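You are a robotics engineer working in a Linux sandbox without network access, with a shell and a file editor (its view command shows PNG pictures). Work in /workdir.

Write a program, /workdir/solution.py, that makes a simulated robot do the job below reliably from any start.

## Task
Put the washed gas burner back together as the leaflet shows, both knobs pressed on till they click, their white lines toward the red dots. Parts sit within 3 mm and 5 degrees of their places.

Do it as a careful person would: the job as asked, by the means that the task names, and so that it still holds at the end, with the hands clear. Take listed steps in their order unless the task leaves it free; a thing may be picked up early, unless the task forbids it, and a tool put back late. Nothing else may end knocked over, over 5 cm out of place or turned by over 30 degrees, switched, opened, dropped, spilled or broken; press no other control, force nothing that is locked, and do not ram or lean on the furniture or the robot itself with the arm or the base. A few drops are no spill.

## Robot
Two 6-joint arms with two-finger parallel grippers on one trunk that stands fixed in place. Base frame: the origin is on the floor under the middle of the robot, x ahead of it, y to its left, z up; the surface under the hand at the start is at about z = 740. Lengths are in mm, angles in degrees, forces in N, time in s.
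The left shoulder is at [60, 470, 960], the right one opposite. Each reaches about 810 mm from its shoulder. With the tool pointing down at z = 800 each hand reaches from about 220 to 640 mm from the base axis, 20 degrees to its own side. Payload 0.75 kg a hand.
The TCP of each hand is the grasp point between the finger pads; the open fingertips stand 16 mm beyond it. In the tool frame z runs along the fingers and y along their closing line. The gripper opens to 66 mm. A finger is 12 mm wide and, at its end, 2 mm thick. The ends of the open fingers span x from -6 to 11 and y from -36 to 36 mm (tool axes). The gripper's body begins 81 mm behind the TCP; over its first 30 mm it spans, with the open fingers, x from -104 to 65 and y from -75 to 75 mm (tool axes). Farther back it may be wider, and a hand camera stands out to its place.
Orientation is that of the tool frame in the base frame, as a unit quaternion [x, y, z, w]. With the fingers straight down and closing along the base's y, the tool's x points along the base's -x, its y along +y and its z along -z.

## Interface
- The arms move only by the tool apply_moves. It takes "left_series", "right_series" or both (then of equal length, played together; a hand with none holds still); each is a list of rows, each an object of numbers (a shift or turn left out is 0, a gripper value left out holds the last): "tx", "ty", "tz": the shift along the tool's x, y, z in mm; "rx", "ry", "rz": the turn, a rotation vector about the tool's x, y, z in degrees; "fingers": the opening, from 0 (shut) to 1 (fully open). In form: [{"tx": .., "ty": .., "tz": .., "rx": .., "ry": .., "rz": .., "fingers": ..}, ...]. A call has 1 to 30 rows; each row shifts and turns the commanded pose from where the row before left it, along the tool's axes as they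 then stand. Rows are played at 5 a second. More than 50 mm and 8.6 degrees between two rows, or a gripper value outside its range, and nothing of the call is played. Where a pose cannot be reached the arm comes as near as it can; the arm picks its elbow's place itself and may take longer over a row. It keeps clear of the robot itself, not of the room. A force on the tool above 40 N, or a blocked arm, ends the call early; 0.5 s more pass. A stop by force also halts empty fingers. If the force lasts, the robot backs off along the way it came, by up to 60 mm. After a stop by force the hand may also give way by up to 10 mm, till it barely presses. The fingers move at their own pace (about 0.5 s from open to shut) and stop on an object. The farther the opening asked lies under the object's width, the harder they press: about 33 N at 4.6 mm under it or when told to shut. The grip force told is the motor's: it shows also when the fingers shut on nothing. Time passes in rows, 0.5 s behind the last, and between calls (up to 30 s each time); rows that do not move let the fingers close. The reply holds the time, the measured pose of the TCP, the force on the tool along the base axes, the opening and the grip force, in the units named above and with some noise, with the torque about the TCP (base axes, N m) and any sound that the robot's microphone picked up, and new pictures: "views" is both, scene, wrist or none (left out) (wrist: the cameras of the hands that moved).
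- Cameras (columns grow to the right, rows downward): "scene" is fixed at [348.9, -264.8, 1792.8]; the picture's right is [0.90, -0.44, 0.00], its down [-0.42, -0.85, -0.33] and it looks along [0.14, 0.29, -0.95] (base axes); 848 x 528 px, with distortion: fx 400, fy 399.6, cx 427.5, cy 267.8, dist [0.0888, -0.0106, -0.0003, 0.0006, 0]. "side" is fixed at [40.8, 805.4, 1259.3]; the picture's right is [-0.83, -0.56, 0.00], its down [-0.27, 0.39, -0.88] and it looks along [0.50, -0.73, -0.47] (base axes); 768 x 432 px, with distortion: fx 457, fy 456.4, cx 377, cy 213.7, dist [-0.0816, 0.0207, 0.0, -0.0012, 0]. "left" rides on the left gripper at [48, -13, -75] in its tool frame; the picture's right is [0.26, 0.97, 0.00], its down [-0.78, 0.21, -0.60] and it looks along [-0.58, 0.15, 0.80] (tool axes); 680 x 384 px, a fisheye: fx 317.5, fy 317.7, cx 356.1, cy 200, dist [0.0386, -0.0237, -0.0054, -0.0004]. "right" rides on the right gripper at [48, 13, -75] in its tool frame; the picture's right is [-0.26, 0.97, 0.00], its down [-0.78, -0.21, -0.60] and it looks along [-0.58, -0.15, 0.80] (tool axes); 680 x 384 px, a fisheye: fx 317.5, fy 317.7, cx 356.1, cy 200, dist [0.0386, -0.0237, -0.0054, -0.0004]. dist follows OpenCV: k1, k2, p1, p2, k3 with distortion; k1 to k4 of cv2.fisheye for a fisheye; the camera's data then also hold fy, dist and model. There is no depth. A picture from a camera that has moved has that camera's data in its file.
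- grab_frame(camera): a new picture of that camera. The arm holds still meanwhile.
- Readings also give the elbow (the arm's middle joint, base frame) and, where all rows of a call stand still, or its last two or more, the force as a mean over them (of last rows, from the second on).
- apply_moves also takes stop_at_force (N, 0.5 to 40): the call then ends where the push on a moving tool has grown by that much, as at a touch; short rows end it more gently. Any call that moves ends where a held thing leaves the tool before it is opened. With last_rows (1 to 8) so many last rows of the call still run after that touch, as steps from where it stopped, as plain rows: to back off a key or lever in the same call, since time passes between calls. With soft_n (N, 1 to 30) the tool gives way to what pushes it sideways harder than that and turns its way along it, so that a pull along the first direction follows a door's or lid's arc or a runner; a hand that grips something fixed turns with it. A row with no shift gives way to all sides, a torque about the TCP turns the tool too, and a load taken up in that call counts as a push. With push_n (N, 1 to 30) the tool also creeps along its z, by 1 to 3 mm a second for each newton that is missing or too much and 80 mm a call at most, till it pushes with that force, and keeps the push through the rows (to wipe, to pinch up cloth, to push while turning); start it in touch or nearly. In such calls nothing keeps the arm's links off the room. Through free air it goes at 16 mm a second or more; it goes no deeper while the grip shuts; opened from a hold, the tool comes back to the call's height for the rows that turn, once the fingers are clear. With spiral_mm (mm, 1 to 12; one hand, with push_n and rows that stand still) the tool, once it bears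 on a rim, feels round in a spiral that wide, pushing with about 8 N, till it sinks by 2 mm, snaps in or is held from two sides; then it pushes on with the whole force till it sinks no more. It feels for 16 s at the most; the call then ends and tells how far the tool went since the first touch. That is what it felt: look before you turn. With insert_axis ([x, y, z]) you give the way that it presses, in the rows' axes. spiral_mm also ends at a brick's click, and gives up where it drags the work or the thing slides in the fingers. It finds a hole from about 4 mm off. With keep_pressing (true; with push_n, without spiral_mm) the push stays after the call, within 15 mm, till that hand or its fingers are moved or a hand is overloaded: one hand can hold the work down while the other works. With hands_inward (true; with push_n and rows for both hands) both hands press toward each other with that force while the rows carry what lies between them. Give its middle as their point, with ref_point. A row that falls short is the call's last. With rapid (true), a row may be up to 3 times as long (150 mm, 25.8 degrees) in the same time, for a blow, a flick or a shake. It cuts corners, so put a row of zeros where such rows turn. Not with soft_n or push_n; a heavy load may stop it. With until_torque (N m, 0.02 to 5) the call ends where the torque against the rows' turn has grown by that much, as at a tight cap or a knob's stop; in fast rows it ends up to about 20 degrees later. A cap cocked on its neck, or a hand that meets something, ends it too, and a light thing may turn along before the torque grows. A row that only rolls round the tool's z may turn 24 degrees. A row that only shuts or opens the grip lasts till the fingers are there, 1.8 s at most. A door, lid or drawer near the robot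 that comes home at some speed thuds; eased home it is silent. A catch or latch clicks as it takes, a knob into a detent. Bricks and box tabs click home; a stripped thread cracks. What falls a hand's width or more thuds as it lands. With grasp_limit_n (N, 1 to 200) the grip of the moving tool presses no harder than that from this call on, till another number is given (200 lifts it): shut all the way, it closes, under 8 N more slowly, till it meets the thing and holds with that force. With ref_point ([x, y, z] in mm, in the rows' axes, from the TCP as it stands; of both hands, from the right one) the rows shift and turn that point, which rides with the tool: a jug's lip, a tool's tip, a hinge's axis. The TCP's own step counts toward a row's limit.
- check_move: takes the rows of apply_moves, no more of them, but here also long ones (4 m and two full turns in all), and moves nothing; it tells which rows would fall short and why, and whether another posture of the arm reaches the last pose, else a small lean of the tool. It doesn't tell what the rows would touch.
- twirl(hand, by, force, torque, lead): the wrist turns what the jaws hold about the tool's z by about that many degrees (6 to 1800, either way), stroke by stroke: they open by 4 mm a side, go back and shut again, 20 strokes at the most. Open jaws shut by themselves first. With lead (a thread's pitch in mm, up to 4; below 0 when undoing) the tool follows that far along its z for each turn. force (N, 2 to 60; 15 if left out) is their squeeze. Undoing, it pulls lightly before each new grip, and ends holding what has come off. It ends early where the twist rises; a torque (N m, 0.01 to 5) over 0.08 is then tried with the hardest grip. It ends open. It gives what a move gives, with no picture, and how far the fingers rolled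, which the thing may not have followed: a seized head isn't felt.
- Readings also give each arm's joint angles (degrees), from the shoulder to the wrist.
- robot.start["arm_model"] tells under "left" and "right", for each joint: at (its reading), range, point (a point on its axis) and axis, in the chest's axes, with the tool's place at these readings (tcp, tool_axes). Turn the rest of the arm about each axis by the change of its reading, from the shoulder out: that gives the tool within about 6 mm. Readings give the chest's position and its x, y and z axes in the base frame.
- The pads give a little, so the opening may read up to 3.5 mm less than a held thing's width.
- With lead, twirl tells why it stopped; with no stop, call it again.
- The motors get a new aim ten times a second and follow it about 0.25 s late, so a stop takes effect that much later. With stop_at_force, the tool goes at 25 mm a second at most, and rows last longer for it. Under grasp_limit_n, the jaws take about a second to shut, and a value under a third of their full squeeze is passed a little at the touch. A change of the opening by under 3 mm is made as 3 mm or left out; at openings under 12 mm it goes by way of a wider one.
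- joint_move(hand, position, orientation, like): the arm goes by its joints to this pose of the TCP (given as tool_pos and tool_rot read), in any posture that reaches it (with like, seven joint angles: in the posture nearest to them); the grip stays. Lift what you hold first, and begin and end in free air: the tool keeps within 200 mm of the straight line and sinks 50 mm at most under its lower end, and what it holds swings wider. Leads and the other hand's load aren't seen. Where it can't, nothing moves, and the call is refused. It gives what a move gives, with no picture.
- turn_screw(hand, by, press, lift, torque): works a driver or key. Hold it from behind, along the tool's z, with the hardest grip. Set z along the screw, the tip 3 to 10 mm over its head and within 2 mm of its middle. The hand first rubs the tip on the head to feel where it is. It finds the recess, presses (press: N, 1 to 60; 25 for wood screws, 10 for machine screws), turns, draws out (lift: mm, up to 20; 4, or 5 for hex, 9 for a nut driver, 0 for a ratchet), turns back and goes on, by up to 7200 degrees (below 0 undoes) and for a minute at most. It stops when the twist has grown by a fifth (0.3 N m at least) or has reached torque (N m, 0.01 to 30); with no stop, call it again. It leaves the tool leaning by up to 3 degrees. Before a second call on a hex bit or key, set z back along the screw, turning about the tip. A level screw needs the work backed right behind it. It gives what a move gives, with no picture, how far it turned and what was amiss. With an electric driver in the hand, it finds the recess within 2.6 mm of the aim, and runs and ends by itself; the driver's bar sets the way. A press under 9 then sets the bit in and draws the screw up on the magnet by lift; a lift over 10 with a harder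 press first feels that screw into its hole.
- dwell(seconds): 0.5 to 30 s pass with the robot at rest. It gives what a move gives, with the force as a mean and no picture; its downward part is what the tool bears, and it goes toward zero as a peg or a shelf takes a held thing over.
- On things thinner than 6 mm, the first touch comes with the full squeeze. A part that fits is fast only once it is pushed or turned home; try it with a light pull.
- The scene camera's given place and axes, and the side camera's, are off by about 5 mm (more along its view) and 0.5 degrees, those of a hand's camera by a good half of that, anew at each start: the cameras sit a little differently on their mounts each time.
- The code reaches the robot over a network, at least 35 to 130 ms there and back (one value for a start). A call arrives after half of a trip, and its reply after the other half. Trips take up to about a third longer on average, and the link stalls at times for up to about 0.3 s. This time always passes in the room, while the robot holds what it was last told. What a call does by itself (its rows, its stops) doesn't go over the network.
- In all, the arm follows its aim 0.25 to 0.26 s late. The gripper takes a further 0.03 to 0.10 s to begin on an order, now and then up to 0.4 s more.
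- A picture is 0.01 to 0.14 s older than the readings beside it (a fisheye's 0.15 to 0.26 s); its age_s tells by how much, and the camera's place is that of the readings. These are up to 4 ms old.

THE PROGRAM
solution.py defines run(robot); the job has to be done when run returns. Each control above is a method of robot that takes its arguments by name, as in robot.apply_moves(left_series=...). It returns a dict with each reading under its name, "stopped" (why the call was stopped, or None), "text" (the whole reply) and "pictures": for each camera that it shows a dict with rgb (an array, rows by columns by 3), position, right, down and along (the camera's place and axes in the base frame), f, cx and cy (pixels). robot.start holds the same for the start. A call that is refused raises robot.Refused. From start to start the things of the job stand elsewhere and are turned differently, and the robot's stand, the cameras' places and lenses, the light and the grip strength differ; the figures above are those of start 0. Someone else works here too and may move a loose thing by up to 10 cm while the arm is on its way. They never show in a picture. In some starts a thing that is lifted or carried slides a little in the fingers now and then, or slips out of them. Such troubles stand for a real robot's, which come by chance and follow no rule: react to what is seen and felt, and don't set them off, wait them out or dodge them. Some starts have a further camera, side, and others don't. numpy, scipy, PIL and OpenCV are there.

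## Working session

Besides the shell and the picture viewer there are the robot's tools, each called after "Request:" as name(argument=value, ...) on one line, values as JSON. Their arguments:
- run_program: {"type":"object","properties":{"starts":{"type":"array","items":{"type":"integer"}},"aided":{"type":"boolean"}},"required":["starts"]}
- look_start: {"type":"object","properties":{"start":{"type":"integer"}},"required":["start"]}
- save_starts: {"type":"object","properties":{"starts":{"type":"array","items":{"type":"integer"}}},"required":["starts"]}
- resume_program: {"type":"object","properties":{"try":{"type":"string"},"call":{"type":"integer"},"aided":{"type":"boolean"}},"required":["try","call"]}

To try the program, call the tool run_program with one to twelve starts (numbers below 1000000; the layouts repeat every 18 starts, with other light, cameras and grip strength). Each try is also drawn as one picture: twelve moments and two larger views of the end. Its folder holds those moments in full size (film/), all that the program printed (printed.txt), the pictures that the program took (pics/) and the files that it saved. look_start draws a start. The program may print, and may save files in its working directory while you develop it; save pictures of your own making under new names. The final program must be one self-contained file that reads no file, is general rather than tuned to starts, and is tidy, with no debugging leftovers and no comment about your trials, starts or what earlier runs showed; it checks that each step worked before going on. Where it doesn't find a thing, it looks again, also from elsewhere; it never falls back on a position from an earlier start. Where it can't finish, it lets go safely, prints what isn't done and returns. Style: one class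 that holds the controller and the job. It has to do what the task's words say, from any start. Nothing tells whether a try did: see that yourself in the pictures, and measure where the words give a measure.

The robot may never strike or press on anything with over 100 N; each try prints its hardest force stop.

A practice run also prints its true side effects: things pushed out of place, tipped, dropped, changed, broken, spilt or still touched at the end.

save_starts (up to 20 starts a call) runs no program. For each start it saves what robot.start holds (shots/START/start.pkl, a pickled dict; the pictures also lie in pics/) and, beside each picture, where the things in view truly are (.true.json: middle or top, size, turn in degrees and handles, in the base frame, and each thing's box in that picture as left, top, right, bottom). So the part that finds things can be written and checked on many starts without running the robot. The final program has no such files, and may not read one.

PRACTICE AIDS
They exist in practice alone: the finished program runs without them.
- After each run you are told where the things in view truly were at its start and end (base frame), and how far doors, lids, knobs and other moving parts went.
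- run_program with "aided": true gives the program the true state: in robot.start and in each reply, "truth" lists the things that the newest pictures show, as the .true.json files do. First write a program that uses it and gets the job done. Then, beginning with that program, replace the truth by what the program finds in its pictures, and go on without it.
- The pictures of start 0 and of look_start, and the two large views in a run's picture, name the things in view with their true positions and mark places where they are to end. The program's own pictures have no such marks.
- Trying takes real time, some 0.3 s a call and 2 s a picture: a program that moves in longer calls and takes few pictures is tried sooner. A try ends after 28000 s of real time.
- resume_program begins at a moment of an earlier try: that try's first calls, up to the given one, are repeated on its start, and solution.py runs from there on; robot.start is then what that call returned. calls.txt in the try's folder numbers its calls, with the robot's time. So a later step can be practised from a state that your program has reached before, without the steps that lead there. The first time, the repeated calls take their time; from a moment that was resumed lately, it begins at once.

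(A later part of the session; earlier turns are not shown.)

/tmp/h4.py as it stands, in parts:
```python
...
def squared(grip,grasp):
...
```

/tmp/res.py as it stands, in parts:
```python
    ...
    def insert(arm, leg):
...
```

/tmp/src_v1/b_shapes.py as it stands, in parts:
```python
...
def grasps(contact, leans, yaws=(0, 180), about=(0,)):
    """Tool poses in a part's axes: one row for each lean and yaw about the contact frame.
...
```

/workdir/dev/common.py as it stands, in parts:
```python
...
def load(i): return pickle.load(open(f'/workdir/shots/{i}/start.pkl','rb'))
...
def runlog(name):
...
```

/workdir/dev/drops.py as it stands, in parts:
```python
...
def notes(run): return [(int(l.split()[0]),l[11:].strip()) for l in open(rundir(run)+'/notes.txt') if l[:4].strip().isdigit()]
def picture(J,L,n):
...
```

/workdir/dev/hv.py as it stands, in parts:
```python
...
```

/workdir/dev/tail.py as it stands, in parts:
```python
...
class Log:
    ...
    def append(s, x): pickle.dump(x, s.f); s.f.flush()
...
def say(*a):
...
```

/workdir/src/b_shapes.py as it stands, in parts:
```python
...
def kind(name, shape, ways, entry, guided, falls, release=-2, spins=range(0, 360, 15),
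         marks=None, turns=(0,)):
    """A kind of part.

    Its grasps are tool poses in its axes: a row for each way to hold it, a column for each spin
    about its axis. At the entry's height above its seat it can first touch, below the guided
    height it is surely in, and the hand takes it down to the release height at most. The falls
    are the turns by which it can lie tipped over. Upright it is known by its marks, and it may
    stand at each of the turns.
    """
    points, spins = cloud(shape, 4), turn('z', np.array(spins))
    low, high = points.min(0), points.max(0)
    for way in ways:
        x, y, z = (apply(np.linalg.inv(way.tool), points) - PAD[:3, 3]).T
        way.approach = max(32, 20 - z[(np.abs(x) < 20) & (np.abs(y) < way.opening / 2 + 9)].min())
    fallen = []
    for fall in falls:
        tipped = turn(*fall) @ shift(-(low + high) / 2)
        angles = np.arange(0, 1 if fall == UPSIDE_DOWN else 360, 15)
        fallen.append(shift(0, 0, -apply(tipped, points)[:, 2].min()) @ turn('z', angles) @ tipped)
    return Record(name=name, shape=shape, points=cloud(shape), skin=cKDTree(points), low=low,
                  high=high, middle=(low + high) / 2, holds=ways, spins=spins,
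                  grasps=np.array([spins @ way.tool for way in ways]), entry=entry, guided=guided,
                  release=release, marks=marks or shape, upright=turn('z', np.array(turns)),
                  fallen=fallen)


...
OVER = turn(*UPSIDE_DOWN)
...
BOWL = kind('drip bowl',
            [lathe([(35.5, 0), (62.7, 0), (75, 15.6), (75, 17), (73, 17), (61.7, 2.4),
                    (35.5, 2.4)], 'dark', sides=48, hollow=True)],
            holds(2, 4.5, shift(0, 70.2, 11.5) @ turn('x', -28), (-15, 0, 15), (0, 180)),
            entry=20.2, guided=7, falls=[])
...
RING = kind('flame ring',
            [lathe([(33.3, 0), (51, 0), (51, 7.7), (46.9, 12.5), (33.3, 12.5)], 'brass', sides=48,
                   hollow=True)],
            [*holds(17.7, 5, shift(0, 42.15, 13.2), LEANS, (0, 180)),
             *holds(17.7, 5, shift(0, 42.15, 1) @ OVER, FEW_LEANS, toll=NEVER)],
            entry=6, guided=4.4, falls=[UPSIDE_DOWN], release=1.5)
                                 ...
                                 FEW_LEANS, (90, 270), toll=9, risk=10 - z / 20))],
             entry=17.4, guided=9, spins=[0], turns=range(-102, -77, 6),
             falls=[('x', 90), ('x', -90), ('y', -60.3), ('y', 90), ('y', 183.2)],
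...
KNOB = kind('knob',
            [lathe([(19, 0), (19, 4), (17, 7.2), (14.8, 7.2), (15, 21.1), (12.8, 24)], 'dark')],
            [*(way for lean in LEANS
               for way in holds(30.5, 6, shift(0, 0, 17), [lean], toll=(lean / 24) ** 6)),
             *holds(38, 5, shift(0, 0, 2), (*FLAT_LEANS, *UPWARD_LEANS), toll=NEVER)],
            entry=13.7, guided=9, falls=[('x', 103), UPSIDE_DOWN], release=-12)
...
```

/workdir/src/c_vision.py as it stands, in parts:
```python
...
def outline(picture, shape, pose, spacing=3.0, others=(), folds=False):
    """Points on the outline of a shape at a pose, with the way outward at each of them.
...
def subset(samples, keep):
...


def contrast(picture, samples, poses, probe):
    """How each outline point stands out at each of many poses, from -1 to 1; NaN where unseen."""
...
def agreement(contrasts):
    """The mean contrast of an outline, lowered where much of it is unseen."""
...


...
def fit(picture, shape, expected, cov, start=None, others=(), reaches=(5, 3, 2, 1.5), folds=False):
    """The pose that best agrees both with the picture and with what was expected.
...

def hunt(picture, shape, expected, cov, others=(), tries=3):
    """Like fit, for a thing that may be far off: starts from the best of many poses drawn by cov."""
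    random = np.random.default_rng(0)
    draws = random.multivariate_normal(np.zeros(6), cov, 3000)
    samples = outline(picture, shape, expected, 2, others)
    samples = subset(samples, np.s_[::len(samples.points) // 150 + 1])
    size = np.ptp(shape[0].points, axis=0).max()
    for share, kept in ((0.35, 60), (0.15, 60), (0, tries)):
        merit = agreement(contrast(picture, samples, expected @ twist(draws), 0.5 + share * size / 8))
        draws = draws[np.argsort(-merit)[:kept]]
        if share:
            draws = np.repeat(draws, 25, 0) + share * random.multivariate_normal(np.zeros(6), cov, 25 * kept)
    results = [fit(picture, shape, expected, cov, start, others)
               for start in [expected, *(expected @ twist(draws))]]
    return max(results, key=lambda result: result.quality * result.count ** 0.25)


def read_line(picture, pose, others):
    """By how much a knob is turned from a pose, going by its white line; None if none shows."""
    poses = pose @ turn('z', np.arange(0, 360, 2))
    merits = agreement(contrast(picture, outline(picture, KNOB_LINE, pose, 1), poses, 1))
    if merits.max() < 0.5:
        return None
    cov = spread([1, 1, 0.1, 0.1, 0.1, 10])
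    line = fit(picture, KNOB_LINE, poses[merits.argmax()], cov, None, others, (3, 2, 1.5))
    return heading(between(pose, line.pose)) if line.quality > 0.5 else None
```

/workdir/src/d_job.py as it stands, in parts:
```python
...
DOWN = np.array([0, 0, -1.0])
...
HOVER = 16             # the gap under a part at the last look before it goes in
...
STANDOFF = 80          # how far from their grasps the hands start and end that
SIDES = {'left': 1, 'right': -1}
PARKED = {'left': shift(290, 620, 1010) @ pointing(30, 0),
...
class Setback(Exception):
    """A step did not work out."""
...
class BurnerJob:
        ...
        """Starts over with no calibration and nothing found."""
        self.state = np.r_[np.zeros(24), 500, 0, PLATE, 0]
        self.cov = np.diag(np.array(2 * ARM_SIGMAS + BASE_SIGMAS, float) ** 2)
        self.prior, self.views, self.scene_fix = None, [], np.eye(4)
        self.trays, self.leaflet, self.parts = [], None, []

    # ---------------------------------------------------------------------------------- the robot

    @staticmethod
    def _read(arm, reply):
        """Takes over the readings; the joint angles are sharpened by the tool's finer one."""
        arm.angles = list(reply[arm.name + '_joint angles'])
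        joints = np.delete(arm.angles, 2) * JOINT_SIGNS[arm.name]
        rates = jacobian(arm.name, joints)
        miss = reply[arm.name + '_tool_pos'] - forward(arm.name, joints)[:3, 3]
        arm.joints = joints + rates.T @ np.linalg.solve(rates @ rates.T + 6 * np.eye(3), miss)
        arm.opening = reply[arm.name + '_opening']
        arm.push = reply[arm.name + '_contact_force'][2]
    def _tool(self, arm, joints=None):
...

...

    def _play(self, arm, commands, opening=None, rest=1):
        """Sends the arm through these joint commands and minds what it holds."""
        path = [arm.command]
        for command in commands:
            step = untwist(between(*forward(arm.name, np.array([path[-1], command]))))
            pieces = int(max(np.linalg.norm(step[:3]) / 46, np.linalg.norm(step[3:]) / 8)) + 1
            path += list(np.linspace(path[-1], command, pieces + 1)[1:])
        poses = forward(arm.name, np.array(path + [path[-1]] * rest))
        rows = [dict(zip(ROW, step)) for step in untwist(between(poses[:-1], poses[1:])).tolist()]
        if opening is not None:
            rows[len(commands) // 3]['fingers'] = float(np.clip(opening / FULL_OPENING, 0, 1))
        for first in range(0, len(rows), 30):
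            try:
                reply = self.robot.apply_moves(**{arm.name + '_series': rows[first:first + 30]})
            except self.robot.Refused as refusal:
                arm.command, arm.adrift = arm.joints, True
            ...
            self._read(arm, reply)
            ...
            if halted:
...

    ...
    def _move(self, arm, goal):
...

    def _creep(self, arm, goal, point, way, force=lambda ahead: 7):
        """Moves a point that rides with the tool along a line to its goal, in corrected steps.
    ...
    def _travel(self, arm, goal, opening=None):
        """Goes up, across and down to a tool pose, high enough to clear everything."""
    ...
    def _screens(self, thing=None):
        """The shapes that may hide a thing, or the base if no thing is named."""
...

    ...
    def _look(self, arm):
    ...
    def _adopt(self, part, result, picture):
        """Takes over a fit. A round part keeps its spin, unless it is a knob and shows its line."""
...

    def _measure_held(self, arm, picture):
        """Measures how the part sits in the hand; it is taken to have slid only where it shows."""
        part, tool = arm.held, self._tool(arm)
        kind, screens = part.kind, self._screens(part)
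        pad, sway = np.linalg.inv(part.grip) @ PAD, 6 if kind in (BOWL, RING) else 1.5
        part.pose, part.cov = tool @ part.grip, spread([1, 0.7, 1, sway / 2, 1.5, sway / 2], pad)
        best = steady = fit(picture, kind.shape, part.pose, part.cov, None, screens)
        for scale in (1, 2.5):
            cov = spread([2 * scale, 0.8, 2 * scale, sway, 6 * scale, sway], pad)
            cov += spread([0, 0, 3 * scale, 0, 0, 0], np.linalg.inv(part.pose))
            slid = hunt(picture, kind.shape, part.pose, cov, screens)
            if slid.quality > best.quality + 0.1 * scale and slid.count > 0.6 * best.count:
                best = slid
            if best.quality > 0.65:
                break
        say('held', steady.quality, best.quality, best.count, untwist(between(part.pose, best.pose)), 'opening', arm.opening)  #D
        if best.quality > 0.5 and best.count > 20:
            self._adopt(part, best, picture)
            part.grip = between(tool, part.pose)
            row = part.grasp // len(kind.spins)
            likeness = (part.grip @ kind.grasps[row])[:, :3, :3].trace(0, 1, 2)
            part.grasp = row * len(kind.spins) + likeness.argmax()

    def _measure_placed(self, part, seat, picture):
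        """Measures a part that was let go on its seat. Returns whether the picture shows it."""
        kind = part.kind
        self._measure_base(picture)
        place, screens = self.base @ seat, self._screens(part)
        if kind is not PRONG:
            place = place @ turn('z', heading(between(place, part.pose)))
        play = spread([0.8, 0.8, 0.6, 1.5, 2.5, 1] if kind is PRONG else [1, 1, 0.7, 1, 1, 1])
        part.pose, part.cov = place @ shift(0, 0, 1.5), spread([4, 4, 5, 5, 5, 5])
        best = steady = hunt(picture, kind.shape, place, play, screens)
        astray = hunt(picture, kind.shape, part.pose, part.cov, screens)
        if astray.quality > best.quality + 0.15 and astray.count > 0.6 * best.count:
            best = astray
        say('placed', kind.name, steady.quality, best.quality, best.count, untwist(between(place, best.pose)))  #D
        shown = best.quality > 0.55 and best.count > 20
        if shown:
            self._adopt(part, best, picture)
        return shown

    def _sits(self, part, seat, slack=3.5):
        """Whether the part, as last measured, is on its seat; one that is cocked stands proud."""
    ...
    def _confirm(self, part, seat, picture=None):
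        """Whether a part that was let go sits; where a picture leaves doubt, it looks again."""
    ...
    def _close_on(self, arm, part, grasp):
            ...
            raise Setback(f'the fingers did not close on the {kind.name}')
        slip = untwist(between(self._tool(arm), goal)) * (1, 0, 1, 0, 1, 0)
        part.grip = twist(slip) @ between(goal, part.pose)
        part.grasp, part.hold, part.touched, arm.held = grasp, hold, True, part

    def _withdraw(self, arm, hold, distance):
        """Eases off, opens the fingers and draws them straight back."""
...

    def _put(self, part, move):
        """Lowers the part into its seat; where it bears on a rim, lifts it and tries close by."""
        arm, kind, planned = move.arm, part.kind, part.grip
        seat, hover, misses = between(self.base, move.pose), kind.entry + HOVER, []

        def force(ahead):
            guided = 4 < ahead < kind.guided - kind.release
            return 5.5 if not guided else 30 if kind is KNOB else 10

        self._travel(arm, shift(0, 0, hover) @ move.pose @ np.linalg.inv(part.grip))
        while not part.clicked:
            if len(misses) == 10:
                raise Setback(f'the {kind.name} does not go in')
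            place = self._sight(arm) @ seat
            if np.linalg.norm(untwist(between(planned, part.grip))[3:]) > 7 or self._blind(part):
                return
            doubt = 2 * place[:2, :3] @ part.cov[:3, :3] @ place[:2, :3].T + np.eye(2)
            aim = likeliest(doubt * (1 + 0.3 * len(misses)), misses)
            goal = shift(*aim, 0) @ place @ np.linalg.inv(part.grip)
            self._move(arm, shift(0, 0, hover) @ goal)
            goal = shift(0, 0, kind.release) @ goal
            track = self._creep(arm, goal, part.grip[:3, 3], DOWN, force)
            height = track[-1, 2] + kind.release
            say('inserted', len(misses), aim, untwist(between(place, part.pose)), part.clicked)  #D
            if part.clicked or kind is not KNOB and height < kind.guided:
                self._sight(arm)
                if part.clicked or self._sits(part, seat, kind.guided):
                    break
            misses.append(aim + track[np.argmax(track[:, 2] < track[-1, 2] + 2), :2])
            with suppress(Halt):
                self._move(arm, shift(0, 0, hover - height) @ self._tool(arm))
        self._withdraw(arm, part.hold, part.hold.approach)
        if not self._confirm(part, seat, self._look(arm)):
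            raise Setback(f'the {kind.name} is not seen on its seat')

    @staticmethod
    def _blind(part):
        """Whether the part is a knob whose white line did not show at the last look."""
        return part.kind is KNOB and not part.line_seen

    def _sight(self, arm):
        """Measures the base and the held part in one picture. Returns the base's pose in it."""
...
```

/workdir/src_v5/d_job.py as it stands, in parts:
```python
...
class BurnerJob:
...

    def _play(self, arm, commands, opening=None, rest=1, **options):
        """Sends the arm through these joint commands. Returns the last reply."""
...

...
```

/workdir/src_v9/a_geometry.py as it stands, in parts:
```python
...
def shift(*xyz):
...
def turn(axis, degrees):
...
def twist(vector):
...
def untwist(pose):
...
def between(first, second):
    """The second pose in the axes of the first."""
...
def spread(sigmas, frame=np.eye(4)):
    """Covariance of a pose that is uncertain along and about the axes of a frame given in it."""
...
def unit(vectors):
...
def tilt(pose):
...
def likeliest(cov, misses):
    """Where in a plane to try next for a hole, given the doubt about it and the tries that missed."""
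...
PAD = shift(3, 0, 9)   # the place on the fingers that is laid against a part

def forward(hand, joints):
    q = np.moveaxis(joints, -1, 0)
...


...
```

```bash
cd /workdir; python - <<'E'
p='src/c_vision.py'; s=open(p).read()
old=s[s.index("def hunt("):s.index("def read_line(")]
new='''def guesses(picture, shape, expected, cov, others=()):
    """The three of many poses drawn by cov at which a shape stands out best in the picture."""
    random = np.random.default_rng(0)
    draws = random.multivariate_normal(np.zeros(6), cov, 3000)
    samples = outline(picture, shape, expected, 2, others)
    samples = subset(samples, np.s_[::len(samples.points) // 150 + 1])
    size = np.ptp(shape[0].points, axis=0).max()
    for share, kept in ((0.35, 60), (0.15, 60), (0, 3)):
        contrasts = contrast(picture, samples, expected @ twist(draws), 0.5 + share * size / 8)
        draws = draws[np.argsort(-agreement(contrasts))[:kept]]
        if share:
            scatter = random.multivariate_normal(np.zeros(6), cov, 25 * kept)
            draws = np.repeat(draws, 25, 0) + share * scatter
    return expected @ twist(draws)


def hunt(picture, shape, expected, cov, others=()):
    """Like fit, for a thing that may be far off."""
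    results = [fit(picture, shape, expected, cov, start, others)
               for start in [expected, *guesses(picture, shape, expected, cov, others)]]
    return max(results, key=lambda result: result.quality * result.count ** 0.25)


'''
s=s.replace(old,new); open(p,'w').write(s)

p='src/a_geometry.py'; s=open(p).read()
s=s.replace('''def forward(hand, joints):''','''def squared(grip, grasp):
    """A part's pose in the tool's axes, turned and shifted so that the pads lie flat on it."""
    slip = untwist(between(PAD, grip @ grasp @ PAD)) * (1, 0, 1, 0, 1, 0)
    return PAD @ twist(slip) @ np.linalg.inv(grasp @ PAD)


def forward(hand, joints):''')
open(p,'w').write(s)

p='src/d_job.py'; s=open(p).read()
old=s[s.index("    def _measure_held("):s.index("    def _measure_placed(")]
new='''    def _measure_held(self, arm, picture):
        """Measures how the part sits in the hand; it is taken to have slid only where it shows.

        It may have sunk by its weight, been pushed up by its seat, or swung between the pads.
        """
        part, tool = arm.held, self._tool(arm)
        kind, screens = part.kind, self._screens(part)
        row, column = divmod(part.grasp, len(kind.spins))
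        expected = tool @ squared(part.grip, kind.grasps[row, column])
        pad = between(expected, tool @ PAD)
        sway = 3 if kind in (BOWL, RING) or part.hold.risk > 5 else 0.5
        aside = unit(np.cross(DOWN, tool[:3, 1]))
        ways = np.c_[[np.cross(tool[:3, 1], aside), aside] @ expected[:3, :3], np.zeros((2, 3))]
        steady = spread([1, 0.4, 1, sway, 1.5, sway], pad)
        slid = spread([1.5, 0.4, 1.5, sway, 3, sway], pad) + 16 * np.outer(ways[0], ways[0])
        swung = spread([5, 0.5, 5, 2 * sway, 15, 2 * sway], pad) + 3 * slid

        def attempt(cov, start=None, reaches=(5, 3, 2, 1.5)):
            return fit(picture, kind.shape, expected, cov, start, screens, reaches, folds=True)

        def merit(result):
            away = untwist(between(expected, result.pose))
            surprise = np.sqrt(away @ np.linalg.solve(slid, away) / max(result.count, 1))
            return (result.support - 0.4 * surprise) * (result.count > 0.6 * results[0].count)

        results = [attempt(steady, None, (2, 1.5)), attempt(steady)]
        if max(result.support for result in results) < 0.92:
            results += [attempt(slid, start) for start in expected @ twist(SLIDES @ ways)]
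            results += [attempt(swung, start)
                        for start in guesses(picture, kind.shape, expected, swung, screens)]
        best = max(results, key=merit)
        say('held', results[0].support, best.support, best.count, untwist(between(tool @ PAD, best.pose @ pad)), 'opening', arm.opening)  #D
        part.pose, part.cov = tool @ part.grip, steady
        if best.support > 0.45 and best.count > 20:
            self._adopt(part, best, picture)
            part.grip = between(tool, part.pose)
            likeness = (part.grip @ kind.grasps[row])[:, :3, :3].trace(0, 1, 2)
            part.grasp = row * len(kind.spins) + likeness.argmax()

'''
s=s.replace(old,new)
s=s.replace('''SIDES = {''','''SLIDES = np.array([*product((-7.5, -5, -2.5, 0), (-3.5, 0, 3.5)),   # down and aside in the pads
                   *product(np.arange(2.5, 21, 2.5), [0])])
SIDES = {''',1)
s=s.replace('''        slip = untwist(between(self._tool(arm), goal)) * (1, 0, 1, 0, 1, 0)
        part.grip = twist(slip) @ between(goal, part.pose)
''','''        part.grip = squared(between(self._tool(arm), part.pose), between(part.pose, goal))
''')
open(p,'w').write(s)
E
cd dev; time python t_held.py d | cut -c1-150
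```

```text
burner cap 51 near 36 rms near [0.94 1.26 0.97 1.37 0.  ] all [0.96 1.27 0.95 1.38 0.  ] bad 1 near 1
    rt1 497 3 257 N [-1.4 -3.1  0.2 -0.8  0. ] moved [ 0.1  0.  -0.2 -0.   0.1  0. ] [0.66, 0.67, 100]
burner crown 43 near 26 rms near [0.63 0.45 0.54 1.02 0.  ] all [0.8  0.61 0.53 0.86 0.  ] bad 0 near 0
burner head 40 near 26 rms near [0.43 0.64 1.   0.54 0.  ] all [0.46 0.73 1.01 0.58 0.  ] bad 0 near 0
drip bowl 42 near 28 rms near [0.46 0.69 0.58 0.52 0.  ] all [0.52 0.95 0.74 0.48 0.  ] bad 0 near 0
flame ring 43 near 26 rms near [0.43 0.54 0.65 0.51 0.  ] all [1.07 0.99 0.75 0.5  0.  ] bad 0 near 0
knob 139 near 77 rms near [0.57 1.14 0.76 1.23 1.1 ] all [ 0.88  1.01  0.92  1.25 23.62] bad 16 near 3
    rt1 1039 0 317   [-0.7 -1.   0.   0.7 78.7] moved [ 0.1  0.1  0.1 -0.  -0.1 -0.1] [0.75, 0.75, 182]
    rt1 1042 1 317   [  1.2  -1.   -1.2  -1.6 119.9] moved [-0.7 -0.1  2.2  0.   1.4 -0. ] [0.67, 0.8, 177]
    rt1 1063 0 128   [-0.4 -1.  -0.4  2.2  9.6] moved [ -2.2  -0.5  -1.2  19.2  -1.5 120.3] [0.31, 0.87, 168]
    rt1 1164 1 197 N [ 0.1  0.6 -0.2  0.3 -3.6] moved [ 0.   0.1 -0.2 -0.2  0.4  0.1] [0.75, 0.75, 189]
    rt1 1166 2 197 N [ 0.1  0.1 -0.1  0.3 -3.7] moved [ 0.   0.  -0.1  0.   0.1 -0. ] [0.72, 0.72, 189]
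    t10 886 0 569   [  1.2  -0.4  -0.9  -0.8 -55.8] moved [-0.1  0.   0.2  0.  -0.5  0. ] [1.0, 1.0, 94]
    t10 889 1 569   [ -0.7   0.7  -1.6   0.5 -84.7] moved [ 0.  -0.2 -0.   0.  -0.2  0. ] [0.9, 0.92, 93]
    t10 910 0 111   [  3.4   1.   -4.9  -2.  104. ] moved [   1.3    0.5    3.3    3.1   -2.  -123. ] [0.5, 0.83, 157]
    t13 881 1 190 N [-0.4 -0.8  2.9  4.1  3.1] moved [ 0.3 -0.3 -1.  -1.3 -2.4 -2.5] [0.73, 0.81, 169]
    t14 988 0 506   [  -0.2    1.6    0.8   -0.1 -114. ] moved [ 0.7  0.4 -0.8  0.3  0.8 -0.6] [0.76, 0.81, 133]
    t14 991 1 506   [ 4.  -2.2 -0.7  0.5 42.5] moved [ 0.  -0.1 -0.2 -0.3  0.   0.5] [0.91, 0.93, 135]
    t14 1014 2 506   [ 3.9 -2.2 -1.2 -0.2 31. ] moved [ 0.  -0.1 -0.   0.1 -0.  -0.1] [0.87, 0.87, 137]
    t14 1034 0 42   [-2.6 -0.3 -0.3 -2.  31.6] moved [ 2.  -0.7  0.1  0.8  1.  -0.1] [0.55, 0.91, 127]
    182 810 0 474   [  0.1   0.2  -0.4   0.4 -86.3] moved [-1.8 -0.1 -0.5 -0.1 -0.9 -0.2] [0.22, 0.96, 146]
    182 813 1 474   [  -1.1   -0.6   -0.7    0.3 -106. ] moved [-0.1  0.   0.1  0.1  0.3  0.2] [0.93, 0.93, 144]
    182 835 0 81   [ 2.2 -0.5 -1.  -1.9 14.6] moved [ -0.4   0.1   3.6   7.   -1.7 -40.5] [0.4, 0.8, 144]
mixer tube 94 near 55 rms near [0.59 0.65 1.18 1.24 0.  ] all [0.77 1.15 1.12 1.09 0.  ] bad 1 near 1
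    t14 243 1 294 N [0.8 1.9 4.4 2.6 0. ] moved [ 1.4 -0.5 -3.4 -0.2  3.1 -0.2] [0.75, 0.91, 67]
pan prong 280 near 116 rms near [1.01 0.97 1.62 1.21 1.  ] all [1.32 1.63 1.89 1.1  1.01] bad 11 near 5
    t14 536 3 154 N [-1.7 -1.3 -4.4 -1.1 -0.7] moved [ 1.2  0.   1.1  0.1  1.8 -0.1] [0.67, 0.76, 211]
    t14 675 3 7 N [-2.5 -2.   0.9  3.4  0.5] moved [-0.1  0.1 -0.6  0.5 -4.  -0.2] [0.8, 0.89, 96]
    184 591 1 117   [-2.2  4.1 -1.2  2.1 -4.3] moved [ 0.4  0.3 -0.2  0.3 -0.9  0.2] [0.97, 0.97, 153]
    184 953 0 174   [-2.7  1.   8.9  0.1 -0.7] moved [ 2.6  0.  -2.7  0.1  0.1  0.4] [0.55, 0.64, 190]
    184 1248 0 4   [-3.1  6.   3.7 -0.9  0. ] moved [ 3.2 -0.3  0.8 -0.1 -0.4  0. ] [0.49, 0.92, 150]
    184 1251 1 4 N [ 0.4 -0.   3.7 -0.7 -0.5] moved [-0.1  0.   0.1  0.2  0.1  0.2] [0.97, 0.97, 119]
    185 1213 0 127   [-0.1  2.5  6.4 -1.7  0.7] moved [ 0.5  0.1 -3.8 -0.2 -2.6  0.3] [0.76, 0.88, 146]
    187 800 1 46 N [-0.6 -0.7  6.4 -2.2 -0.1] moved [-1.2  0.1 -3.5  0.4 -0.5  0.2] [0.79, 0.83, 131]
    187 815 2 46 N [-0.1  0.1  4.5 -0.6 -0.1] moved [ 0.4 -0.1  1.1  0.1 -0.6 -0.2] [0.91, 0.91, 107]
    197 606 0 168   [-2.7 -7.9 -0.5 -1.  -1.1] moved [-0.4  0.1  1.3  0.3 -0.6 -0.3] [0.92, 0.94, 304]
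    197 648 1 133   [-2.2 -5.6 -2.   2.2  3.5] moved [-0.2  0.1  0.1  0.1  0.2  0.1] [0.93, 0.93, 99]
real	4m8.135s
user	7m25.328s
sys	0m3.149s
```

```bash
cd /workdir/dev; cat > /tmp/k2.py <<'E'
import sys; sys.path.insert(0,'/workdir/dev')
from held import *
R=pickle.load(open('/tmp/held_d.pkl','rb'))
rows=[]
for r in R:
    if r['kind']=='knob' and r['near'] and np.isfinite(r['err'][0]):
        g=r['grip']; a=np.degrees(np.arctan2(g[1,0],g[0,0]))
        rows.append((round(a),r['run'][-3:],r['n'],r['arm'],round(float(tilt(g@OVER))),round(r['err'][4],1)))
for x in sorted(rows): print(*x,end=' | ')
E
python /tmp/k2.py; python hv.py d rt1:1164 t13:881 rt1:1166
```

```text
-150 183 983 0 1 -0.2 | -150 183 994 0 1 -0.7 | -150 183 1010 0 2 0.4 | -103 182 866 1 8 -0.4 | -103 182 882 1 9 -0.4 | -99 rt1 1164 1 34 -3.6 | -99 rt1 1166 1 34 -3.7 | -76 t14 931 0 12 0.5 | -76 t14 942 0 13 1.0 | -76 t14 957 0 12 0.7 | -75 t14 920 0 12 0.5 | -58 rt1 1066 1 8 1.3 | -58 rt1 1082 1 9 1.3 | -31 183 926 0 12 0.9 | -31 183 937 0 14 0.8 | -31 183 958 0 14 0.1 | -31 t13 1021 0 3 0.5 | -30 t13 1003 0 1 0.4 | 34 t10 913 1 5 -1.0 | 35 t10 915 1 5 -1.4 | 35 t10 930 1 12 -0.8 | 55 t13 967 0 2 0.8 | 56 t13 955 0 2 0.6 | 57 t13 969 0 3 -0.5 | 59 t13 953 0 1 0.8 | 75 192 730 0 3 -0.5 | 75 rt1 1277 0 12 -0.1 | 76 rt1 1261 0 12 -0.8 | 76 rt1 1263 0 12 -1.1 | 78 192 732 0 2 -2.1 | 83 180 987 0 1 -1.4 | 83 180 989 0 1 -1.7 | 84 180 991 0 1 -1.2 | 90 t14 1036 1 34 1.1 | 95 rt1 1199 1 33 -0.1 | 102 189 839 0 23 1.2 | 103 189 858 0 23 0.4 | 108 rt1 1223 1 35 0.1 | 117 197 915 0 22 0.5 | 118 197 894 0 19 0.7 | 119 185 1453 0 21 0.1 | 120 185 1436 0 21 -1.6 | 134 184 1304 0 1 -0.1 | 134 184 1398 0 1 -0.3 | 135 180 1020 0 1 -0.5 | 135 184 1327 0 3 0.5 | 135 184 1338 0 3 0.4 | 135 184 1358 0 2 -0.3 | 135 184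 1415 0 1 -0.7 | 135 187 868 0 1 0.2 | 135 192 690 0 2 -0.4 | 135 192 707 0 1 0.4 | 135 192 761 0 1 0.4 | 136 180 1035 0 1 -1.5 | 136 187 899 0 1 -0.7 | 136 187 915 0 1 0.2 | 136 192 776 0 3 -1.3 | 137 187 838 0 1 -0.5 | 144 182 757 0 30 2.4 | 145 t13 881 0 24 3.1 | 145 t13 903 0 30 1.1 | 146 182 736 0 27 1.7 | 148 189 881 0 1 -0.8 | 149 180 919 0 8 -0.3 | 149 180 938 0 11 0.1 | 149 t10 974 0 1 -1.3 | 150 189 914 0 1 -0.1 | 150 189 933 0 0 -0.4 | 150 t10 955 0 1 -1.2 | 164 187 939 0 1 0.8 | 165 185 1476 0 1 -0.3 | 165 185 1492 0 1 0.0 | 165 187 954 0 1 0.0 | 165 197 938 0 1 0.2 | 165 197 956 0 1 0.5 | 167 184 1439 0 2 -0.9 | 167 184 1455 0 3 -1.3 | 
```

View /workdir/v/f.png

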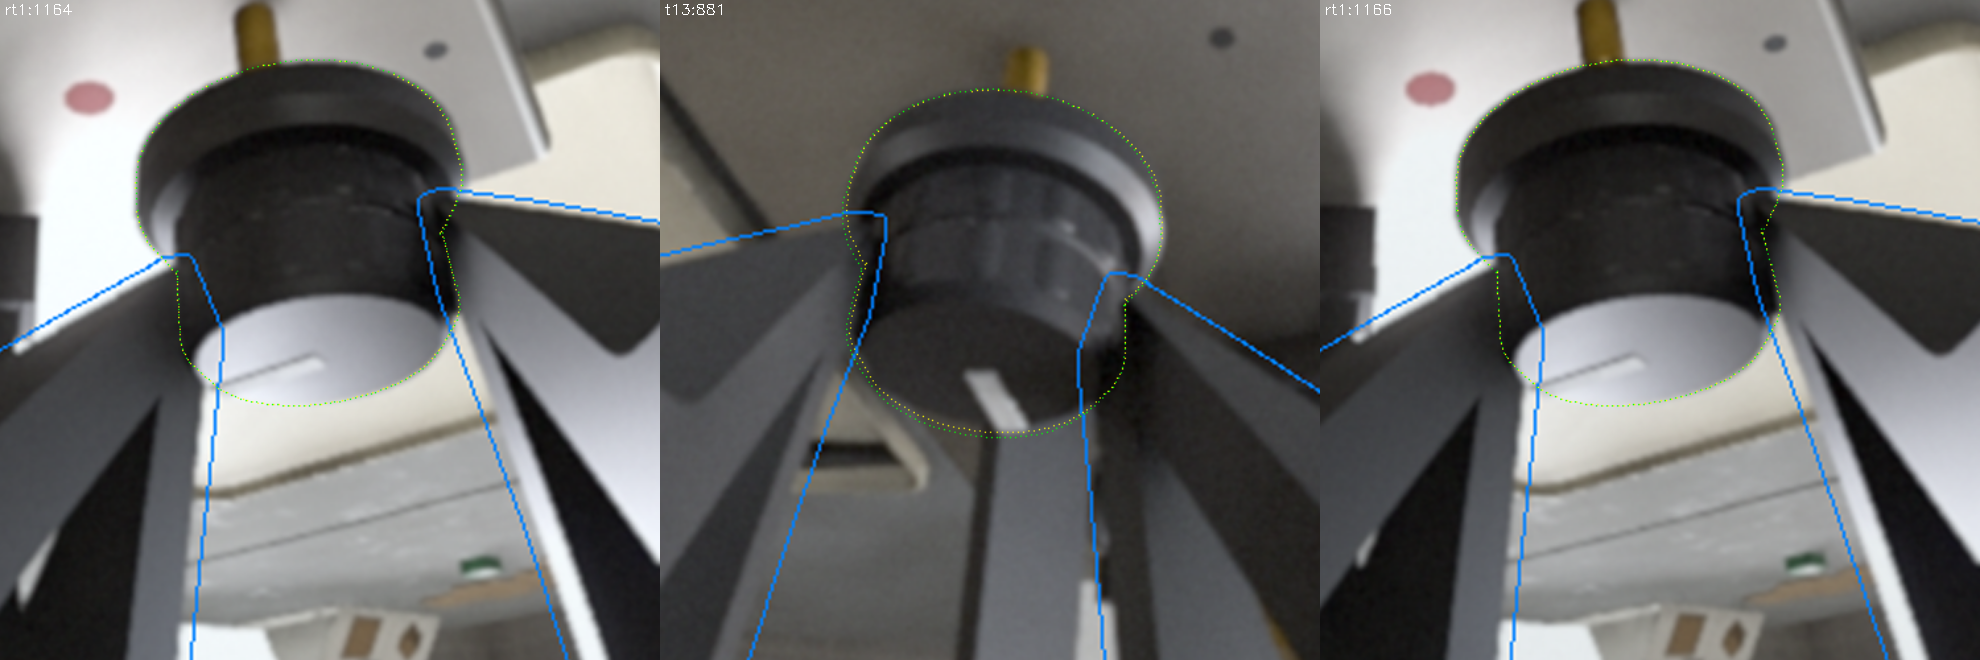

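```bash
cd /workdir; python - <<'E'
import glob,re,collections
S=collections.defaultdict(list)
for d in sorted(glob.glob('runs/02*')):
    L=open(d+'/notes.txt').read().splitlines()
    k=None;n=0
    for l in L+['0 0 MOVE x _end']:
        if 'MOVE' in l:
            if k and n: S[k].append(n)
            m=re.search(r'MOVE (.*?) _put',l); k=m and m.group(1); n=0
        if 'inserted' in l: n+=1
for k,v in S.items(): print(k,sorted(collections.Counter(v).items()))
E
cd dev; ./x <<'E'
L=runlog('012')
for i,(name,kw,r) in enumerate(L):
    if 'spiral_mm' in kw: print(i,{k:v for k,v in kw.items() if 'series' not in k},repr(r['stopped']),r['text'][:500].replace('\n',' | '),'\n')
E
```

```text
drip bowl [(1, 18), (2, 2)]
mixer tube [(1, 23), (2, 7), (3, 5), (7, 2)]
burner head [(1, 19)]
flame ring [(1, 19)]
burner crown [(1, 18), (3, 1)]
burner cap [(1, 14), (2, 1), (3, 2), (5, 1), (8, 1)]
pan prong [(1, 57), (2, 2), (3, 6), (4, 1), (5, 1), (6, 1), (7, 1), (10, 7)]
knob [(1, 29), (2, 2), (3, 1), (4, 1)]Traceback (most recent call last):
  File "/workdir/dev/_x.py", line 4, in <module>
    if 'spiral_mm' in kw: print(i,{k:v for k,v in kw.items() if 'series' not in k},repr(r['stopped']),r['text'][:500].replace('\n',' | '),'\n')
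       ^^^^^^^^^^^^^^^^^
TypeError: argument of type 'NoneType' is not iterable
```

```bash
cd /workdir/dev; ls -d ../runs/012*; ./x <<'E'
L=runlog('012')
for i,(name,kw,r) in enumerate(L):
    if kw and 'spiral_mm' in kw: print(i,{k:v for k,v in kw.items() if 'series' not in k},repr(r['stopped']),r['text'][:600].replace('\n',' | '),'\n')
E
cd ..; for r in 020_start1 020_start13 021_start180 021_start182 021_start183 021_start184 021_start185 021_start187 021_start189 021_start192 021_start197 020_start10 020_start14 020_start16 020_start6; do awk -v r=$r '/MOVE/{k=$4" "$5} /inserted/{ if ((k ~ /tube|cap/) && $4>=4) print r,k,$0}' runs/$r/notes.txt | cut -c1-170; done
```

```text
../runs/012_start0
22 {'push_n': 10, 'insert_axis': [0.2922861603832384, -0.007904351592838492, 0.9562982388744218], 'spiral_mm': 3} 'stopped in row 3 (right hand): it sank and bears again, or is held from two sides; the commanded pose is now the measured one' clock: 614.6 | left_tool_pos: [288.9, 619.1, 1006.1] | left_tool_rot: [-0.26, 0.965, -0.003, -0.005] | left_contact_force: [-0.4, 0.0, -0.4] | left_mean force: [-0.01, -0.12, -0.08] | left_moment: [0.01, -0.03, -0.02] | left_opening: 65.9 | left_finger_force: 0.1 | left_joint angles: [-33.2, -14.6, 0.0, 116.1, 0.2, 79.3, -3.0] | left_elbow: [45.0, 460.0, 1265.0] | right_tool_pos: [475.2, 6.2, 871.2] | right_tool_rot: [-0.314, 0.933, 0.096, 0.145] | right_contact_force: [-3.4, -4.7, 0.9] | right_mean force: [1.59, 1.21, 5.65] | right_moment: [0.23, -0.14, 0.01] | right_opening: 8.3 | right_finger_force: 33.3 | right_joint angle 

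33 {'push_n': 10, 'insert_axis': [0.28489067100347293, -0.016268771864884367, 0.9584219491628932], 'spiral_mm': 3} 'stopped in row 3 (right hand): it sank and bears again, or is held from two sides; the commanded pose is now the measured one' clock: 635.0 | left_tool_pos: [288.9, 619.0, 1006.1] | left_tool_rot: [-0.26, 0.965, -0.003, -0.005] | left_contact_force: [-0.4, -0.2, 0.6] | left_mean force: [0.02, -0.06, 0.02] | left_moment: [0.02, 0.01, 0.02] | left_opening: 65.9 | left_finger_force: 0.0 | left_joint angles: [-33.2, -14.6, 0.0, 116.1, 0.2, 79.3, -3.0] | left_elbow: [45.0, 460.0, 1265.0] | right_tool_pos: [474.1, 3.3, 866.4] | right_tool_rot: [-0.308, 0.935, 0.1, 0.142] | right_contact_force: [7.6, 8.6, 5.6] | right_mean force: [2.83, 3.18, 6.97] | right_moment: [-0.28, 0.24, 0.03] | right_opening: 8.3 | right_finger_force: 33.3 | right_joint angles: [48.2 

66 {'push_n': 10, 'insert_axis': [0.8090202138444936, 0.03351178707794823, 0.5868247214610611], 'spiral_mm': 3} None clock: 699.7 | left_tool_pos: [288.9, 619.1, 1006.1] | left_tool_rot: [-0.26, 0.965, -0.003, -0.005] | left_contact_force: [0.2, -0.3, -0.2] | left_mean force: [-0.02, -0.05, 0.0] | left_moment: [-0.04, 0.01, 0.03] | left_opening: 65.9 | left_finger_force: 0.0 | left_joint angles: [-33.2, -14.6, 0.0, 116.1, 0.2, 79.3, -3.0] | left_elbow: [45.0, 460.0, 1265.0] | right_tool_pos: [614.6, -11.8, 886.2] | right_tool_rot: [-0.272, 0.826, 0.188, 0.456] | right_contact_force: [-7.6, -7.4, 8.6] | right_mean force: [0.13, 0.04, 8.39] | right_moment: [0.05, -0.08, -0.01] | right_opening: 19.4 | right_finger_force: 32.8 | right_joint angl 

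76 {'push_n': 10, 'insert_axis': [0.7754880616405645, 0.022202169560972134, 0.6309717346440695], 'spiral_mm': 3} 'stopped in row 3 (right hand): it sank and bears again, or is held from two sides; the commanded pose is now the measured one' clock: 713.6 | left_tool_pos: [288.9, 619.1, 1006.1] | left_tool_rot: [-0.26, 0.965, -0.003, -0.005] | left_contact_force: [-0.3, 0.4, -0.1] | left_mean force: [0.2, 0.09, 0.0] | left_moment: [-0.01, -0.04, -0.04] | left_opening: 65.9 | left_finger_force: 0.0 | left_joint angles: [-33.2, -14.6, 0.0, 116.1, 0.2, 79.3, -3.0] | left_elbow: [45.0, 460.0, 1265.0] | right_tool_pos: [613.4, -8.4, 868.8] | right_tool_rot: [-0.275, 0.846, 0.187, 0.417] | right_contact_force: [-3.0, -3.6, 3.1] | right_mean force: [-2.72, -2.6, 4.01] | right_moment: [-0.07, 0.34, 0.06] | right_opening: 19.4 | right_finger_force: 33.2 | right_joint angles 

021_start180 burner cap  505   878 inserted 4 [-0.5  -1.75] [ 0.88 -0.52  4.37  0.15  0.51  0.82] False
021_start180 burner cap  517   889 inserted 5 [2.   1.25] [-3.45  0.31  7.05 -0.01  0.82  0.33] False
021_start180 burner cap  531   901 inserted 6 [ 2.  -0.5] [-2.81  2.05  6.74  0.12  1.41  0.42] False
021_start180 burner cap  546   914 inserted 7 [-2.5  -1.75] [ 1.27 -1.6  -0.42  0.17  0.9   0.24] False
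021_start185 mixer tube  259   504 inserted 4 [ 0.75 -1.5 ] [-1.19  0.6  11.84 -0.32 -1.03  0.42] False
021_start185 mixer tube  269   512 inserted 5 [ 1.   -1.25] [-0.92  1.52 11.46  0.76 -0.38  0.2 ] False
021_start185 mixer tube  282   523 inserted 6 [1.  1.5] [ 0.07 -1.07 -0.01  0.01 -0.76  0.15] False
020_start14 burner cap  478   815 inserted 4 [-2. -2.] [ 0.65  1.06 -0.19  0.21  0.88  0.04] False
```

```bash
cd /workdir; python - <<'E'
p='src/b_shapes.py'; s=open(p).read()
s=s.replace('''         marks=None, turns=(0,)):''','''         marks=None, turns=(0,), cant=0):''')
s=s.replace('''    stand at each of the turns.
''','''    stand at each of the turns. It goes in leaning by the cant, against the way that it sags.
''')
s=s.replace('''                  fallen=fallen)''','''                  fallen=fallen, cant=turn('y', cant))''')
s=s.replace('''             entry=17.4, guided=9, spins=[0], turns=range(-102, -77, 6),''','''             entry=17.4, guided=9, spins=[0], turns=range(-102, -77, 6), cant=3,''')
open(p,'w').write(s)

p='src/d_job.py'; s=open(p).read()
s=s.replace('''    def _play(self, arm, commands, opening=None, rest=1):''','''    def _play(self, arm, commands, opening=None, rest=1, **options):''')
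s=s.replace('''                reply = self.robot.apply_moves(**{arm.name + '_series': rows[first:first + 30]})''',
'''                options[arm.name + '_series'] = rows[first:first + 30]
                reply = self.robot.apply_moves(**options)''')
old=s[s.index("    def _put("):s.index("    @staticmethod\n    def _blind(")]
new='''    def _put(self, part, move):
        """Lowers the part into its seat; where it bears on a rim, lifts it and tries close by."""
        arm, kind, planned = move.arm, part.kind, part.grip
        seat, hover, misses = between(self.base, move.pose), kind.entry + HOVER, []

        def force(ahead):
            guided = 4 < ahead < kind.guided - kind.release
            return 5.5 if not guided else 30 if kind is KNOB else 10

        self._travel(arm, shift(0, 0, hover) @ move.pose @ kind.cant @ np.linalg.inv(part.grip))
        for _ in range(10):
            place = self._sight(arm) @ seat
            if np.linalg.norm(untwist(between(planned, part.grip))[3:]) > 7 or self._blind(part):
                return
            doubt = 2 * place[:2, :3] @ part.cov[:3, :3] @ place[:2, :3].T + np.eye(2)
            aim = likeliest(doubt * (1 + 0.3 * len(misses)), misses)
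            goal = shift(*aim, 0) @ place @ kind.cant @ np.linalg.inv(part.grip)
            self._move(arm, shift(0, 0, hover) @ goal)
            goal = shift(0, 0, kind.release) @ goal
            track = self._creep(arm, goal, part.grip[:3, 3], DOWN, force)
            say('inserted', len(misses), aim, untwist(between(place, part.pose)), part.clicked)  #D
            if kind is not KNOB:
                if len(misses) > 1 and (part.pose - place)[2, 3] > kind.guided:
                    self._feel_for_hole(arm)
                    say('felt', untwist(between(place, part.pose)))  #D
                if (part.pose - place)[2, 3] < kind.guided:
                    self._sight(arm)
                    if self._sits(part, seat, kind.guided):
                        break
            with suppress(Halt):
                if not part.clicked:
                    self._move(arm, shift(0, 0, hover - (part.pose - place)[2, 3]) @ self._tool(arm))
            if part.clicked:
                break
            misses.append(aim + track[np.argmax(track[:, 2] < track[-1, 2] + 2), :2])
        else:
            raise Setback(f'the {kind.name} does not go in')
        self._withdraw(arm, part.hold, part.hold.approach)
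        if not self._confirm(part, seat, self._look(arm)):
            raise Setback(f'the {kind.name} is not seen on its seat')

    def _feel_for_hole(self, arm):
        """Lets a part that bears on a rim feel about in a spiral till it sinks."""
        with suppress(Halt):
            self._play(arm, [], rest=3, push_n=10, spiral_mm=4,
                       insert_axis=(DOWN @ self._tool(arm)[:3, :3]).tolist())
        arm.command, arm.adrift = arm.joints, True

'''
s=s.replace(old,new); open(p,'w').write(s)
E
cat dev/t_fall.py dev/t_plan.py; cat dev/harness.py; for s in 180 182 192 195; do echo "== $s"; grep -n "SETBACK\|Not done\|DROP" runs/021_start$s/notes.txt | tail -12 | cut -c1-160; done
```

```text
from t_plan import *
import sys
rng=np.random.default_rng(int(sys.argv[2]) if len(sys.argv)>2 else 0)
K=dict(BOWL=BOWL,TUBE=TUBE,HEAD=HEAD,RING=RING,CROWN=CROWN,CAP=CAP,PRONG=PRONG,KNOB=KNOB)
def gname(k,g):
    h=k.holds[g//len(k.spins)]; c=(h.tool@PAD)[:3,3]
    return '%d/%d/%d'%(round(float(tilt(h.tool@turn('x',180)))),h.width,c[2])
import t_plan; t_plan.gname=gname
tables={}
for name in sys.argv[1].split(','):
  name,n=name.split(':'); k=K[name]
  for rep in range(int(n)):
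    i=rng.integers(18); J=world(i); J.pass_tables=tables
    steps=[j for j,(kk,_) in enumerate(STEPS) if kk is k]; step=rng.choice(steps)
    for kk,seat in STEPS[:step]:
        L=[p for p in J.parts if p.kind is kk and p.seat is None]
        if L:
            p=min(L,key=lambda p:p.pose[0,3]); p.seat=seat; p.pose=J.base@seat
    L=[p for p in J.parts if p.kind is k and p.seat is None]
    if not L: continue
    p=min(L,key=lambda p:p.pose[0,3]); O=cKDTree(J._obstacles(p))
    f=rng.integers(len(k.fallen)) if k is not PRONG else rng.choice(5,p=[.35,.35,.1,.1,.1])
    for _ in range(300):
        T=shift(*middle(k,p.pose)[:2]+rng.normal(0,45,2),0)@turn('z',rng.uniform(0,360))@k.fallen[f][0]
        T=J._grounded(k,T)
        if O.query(apply(T,k.skin.data))[0].min()>3.5 and J._floor(middle(k,T)[None])[0]==744: break
    else: continue
    gap=O.query(apply(T,k.skin.data))[0].min()
    p.pose=T; p.touched=True; t=time.time()
    out=simulate(J,p,STEPS[step][1])
    print(i,name,step,'tilt %.0f'%tilt(T),'at',middle(k,T)[:2].round(),'axis %.0f'%np.degrees(np.arctan2(T[1,2],T[0,2])),'gap %.0f'%gap,out,'%.0fs'%(time.time()-t),flush=True)
from lib import *
import sys
class R: pass
def world(i):
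    r=R(); r.start=load(i); J=BurnerJob(r); B,TH=true_things(truth(i)); J.state[24:]=*B[:3,3],heading(B)
    s=r.start['pictures']['scene']; J._find_fixtures(develop(s,camera_pose(s)))
    tr=[t for t in truth(i) if 'tray' in t['name']]
    if len(tr)==2: J.trays=[shift(*t['centre'][:2],740)@turn('z',t['yaw']+90) for t in tr]
    J.parts=[Record(kind=k,pose=T,home=T,seat=None,dropped=False,touched=False,known=True,clicked=False,line_seen=True,inspected=True,spurned=np.zeros((2,k.grasps[...,0,0].size))) for k,T in TH]
    return J
def gname(k,g):
    h=k.holds[g//len(k.spins)]; c=(h.tool@PAD)[:3,3]
    return '%d'%round(float(tilt(h.tool@turn('x',180))))+(('e' if h.width>10 else 'f')+'%d'%round(c[2])+('^' if h.tool[2,0]>0.05 else '') if k is PRONG else '')
def simulate(J,part,seat):
    k=part.kind; txt=''
    for n in range(9):
        try: m=J._plan(part,seat)
        except Setback as e:
            txt+='FAIL'; part.pose=J.base@seat; break
        if n==0: txt+='(%.1f)'%m.cost
        act=m.act.__name__
        if act in('_put','_set_down'):
            m.arm.held=None; part.pose=m.pose
            if act=='_put': break
            txt+='_'
        else:
            arm=m.arm
            if act=="_pick": part.pose=m.pose
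            for a in J.arms: a.held=None
            arm.held=part; part.grasp=m.grasp; part.grip=np.linalg.inv(k.grasps.reshape(-1,4,4)[m.grasp])
            txt+=('>' if act=='_pass' else '')+arm.name[0].upper()+gname(k,m.grasp)
    for a in J.arms: a.held=None
    part.seat=seat
    return txt
if __name__=='__main__':
  tables={}
  for i in map(int,sys.argv[1:]) if len(sys.argv)>1 else range(18):
    J=world(i); J.pass_tables=tables; out=[]; t=time.time()
    for k,seat in STEPS:
        if not [p for p in J.parts if p.kind is k and p.seat is None]: continue
        out.append(k.name.split()[-1][:2]+simulate(J,J._choose(k,seat),seat))
    print(i,'%.0fs'%(time.time()-t),' '.join(out),flush=True)
LIMIT = 2800
TRUE = dict(knob='gas knob')
class Test(BurnerJob):
    P = {'drip bowl': 0.05, 'mixer tube': 0.3, 'burner head': 0.15, 'flame ring': 0.15, 'burner crown': 0.1, 'burner cap': 0.1, 'pan prong': 0.45, 'knob': 0.25}
    FLIP = True
    def _truth(self, part):
        T = [t for t in (PROXY.truth or []) if t['name'] == TRUE.get(part.kind.name, part.kind.name)]
        m = middle(part.kind, part.pose)
        if T:
            t = min(T, key=lambda t: np.linalg.norm(np.array(t['centre']) - m))
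            say('TRUTH', t['centre'], 'tilt', t['tilt'], 'yaw', t['yaw'], 'est', m, float(tilt(part.pose)), part.pose[:3, 2])
    def _locate(self, part):
        fell = part.dropped
        super()._locate(part)
        if fell or part.touched: self._truth(part)
    def _pick(self, part, move):
        super()._pick(part, move)
        if getattr(part, 'tested', False) or not move.arm.held: return
        part.tested = True
        if RNG.random() < self.P[part.kind.name]:
            arm = move.arm; tool = self._tool(arm)
            for _ in range(200):
                big = {TUBE.name: 35, CAP.name: 60, KNOB.name: 50, CROWN.name: 50}.get(part.kind.name, 12)
                goal = shift(*RNG.normal(0, 15, 2), RNG.uniform(10, 85)) @ tool @ twist([0, 0, 0, *RNG.uniform(-big, big, 2) * (0.7, 1), 0])
                if strain(self._joints(arm, goal)) < 4 and min(clearance(goal[None], self._obstacles(part), 0, 66)[0], self._headroom(goal[None], 66)[0]) > 15: break
            else: goal = shift(0, 0, 40) @ tool
            self._move(arm, goal)
            say('TESTDROP', part.kind.name, middle(part.kind, part.pose), float(tilt(part.pose)))
            arm.held, part.dropped, part.known = None, True, False
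            self._play(arm, [], part.hold.width + 16, rest=3)
            part.pose = self._grounded(part.kind, part.pose)
            raise Setback('test drop')
    def _assemble(self):
        ok = True
        for kind, seat in STEPS[self.done:]:
            try:
                if ok or kind in KEYED: self._fit_part(kind, seat)
            except Setback as e:
                say('FAILED', kind.name, e); print('FAILED', kind.name, e); ok = ok and kind in (TUBE, PRONG, KNOB)
                self._clear_away()
                bad = [p for p in self.parts if p.kind is kind and p.seat is None and p.touched]
                if bad: bad[0].seat = seat
            self.done += 1
            checkpoint(self, self.done - 1)
        if ok: super()._assemble()
RNG = None
def main(robot):
    global RNG
    RNG = np.random.default_rng(int(abs(robot.start['left_tool_pos'][0] * 977 + robot.start['right_tool_pos'][1] * 131)))
    Test(robot).run()
== 180
988: 622  1057 TESTDROP pan prong [ 574.25 -324.41  882.44] 1.96
989: 623  1058 SETBACK test drop
1315: 741  1358 TESTDROP pan prong [ 644.6  -331.62  853.74] 5.96
1316: 742  1360 SETBACK test drop
1535: 893  1622 SETBACK no grasp takes the pan prong to its place
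1541: 895  1624 SETBACK no grasp takes the pan prong to its place
1547: 897  1627 SETBACK no grasp takes the pan prong to its place
1619: 959  1715 TESTDROP knob [386.76 427.82 810.29] 50.10
1620: 960  1716 SETBACK test drop
1947:1097  2036 SETBACK no grasp takes the pan prong to its place
1953:1099  2051 SETBACK no grasp takes the pan prong to its place
1959:1101  2053 SETBACK no grasp takes the pan prong to its place
== 182
686: 498   849 TESTDROP pan prong [ 659.84 -280.73  889.26] 12.49
687: 499   850 SETBACK test drop
929: 678  1157 SETBACK no grasp takes the pan prong to its place
935: 680  1159 SETBACK no grasp takes the pan prong to its place
941: 682  1161 SETBACK no grasp takes the pan prong to its place
966: 704  1204 TESTDROP knob [508.8  306.75 829.87] 33.26
967: 705  1206 SETBACK test drop
1188: 784  1360 TESTDROP knob [442.69 303.62 853.93] 50.96
1189: 785  1362 SETBACK test drop
1959:1009  2211 SETBACK no grasp takes the pan prong to its place
1965:1012  2230 SETBACK no grasp takes the pan prong to its place
1971:1014  2232 SETBACK no grasp takes the pan prong to its place
== 192
729: 514   853 SETBACK test drop
837: 559   942 TESTDROP pan prong [ 603.03 -139.89  869.05] 8.65
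838: 560   943 SETBACK test drop
1053: 654  1166 SETBACK no grasp takes the pan prong to its place
1060: 656  1168 SETBACK no grasp takes the pan prong to its place
1067: 658  1171 SETBACK no grasp takes the pan prong to its place
1076: 664  1192 SETBACK no grasp takes the pan prong to its place
1082: 666  1194 SETBACK no grasp takes the pan prong to its place
1088: 668  1196 SETBACK no grasp takes the pan prong to its place
1396: 818  1500 SETBACK no grasp takes the pan prong to its place
1402: 820  1513 SETBACK no grasp takes the pan prong to its place
1408: 822  1515 SETBACK no grasp takes the pan prong to its place
== 195
132: 125   287 TESTDROP mixer tube [646.96 353.2  862.25] 15.88
134: 126   289 SETBACK test drop
668: 205   614 SETBACK the mixer tube is nowhere to be seen
1136: 279   958 SETBACK the mixer tube is nowhere to be seen
1589: 350  1233 SETBACK the mixer tube is nowhere to be seen
1993: 687  1670 TESTDROP pan prong [ 550.47 -267.89  881.99] 11.74
1994: 688  1671 SETBACK test drop
2542: 768  2311 SETBACK the pan prong is nowhere to be seen
```

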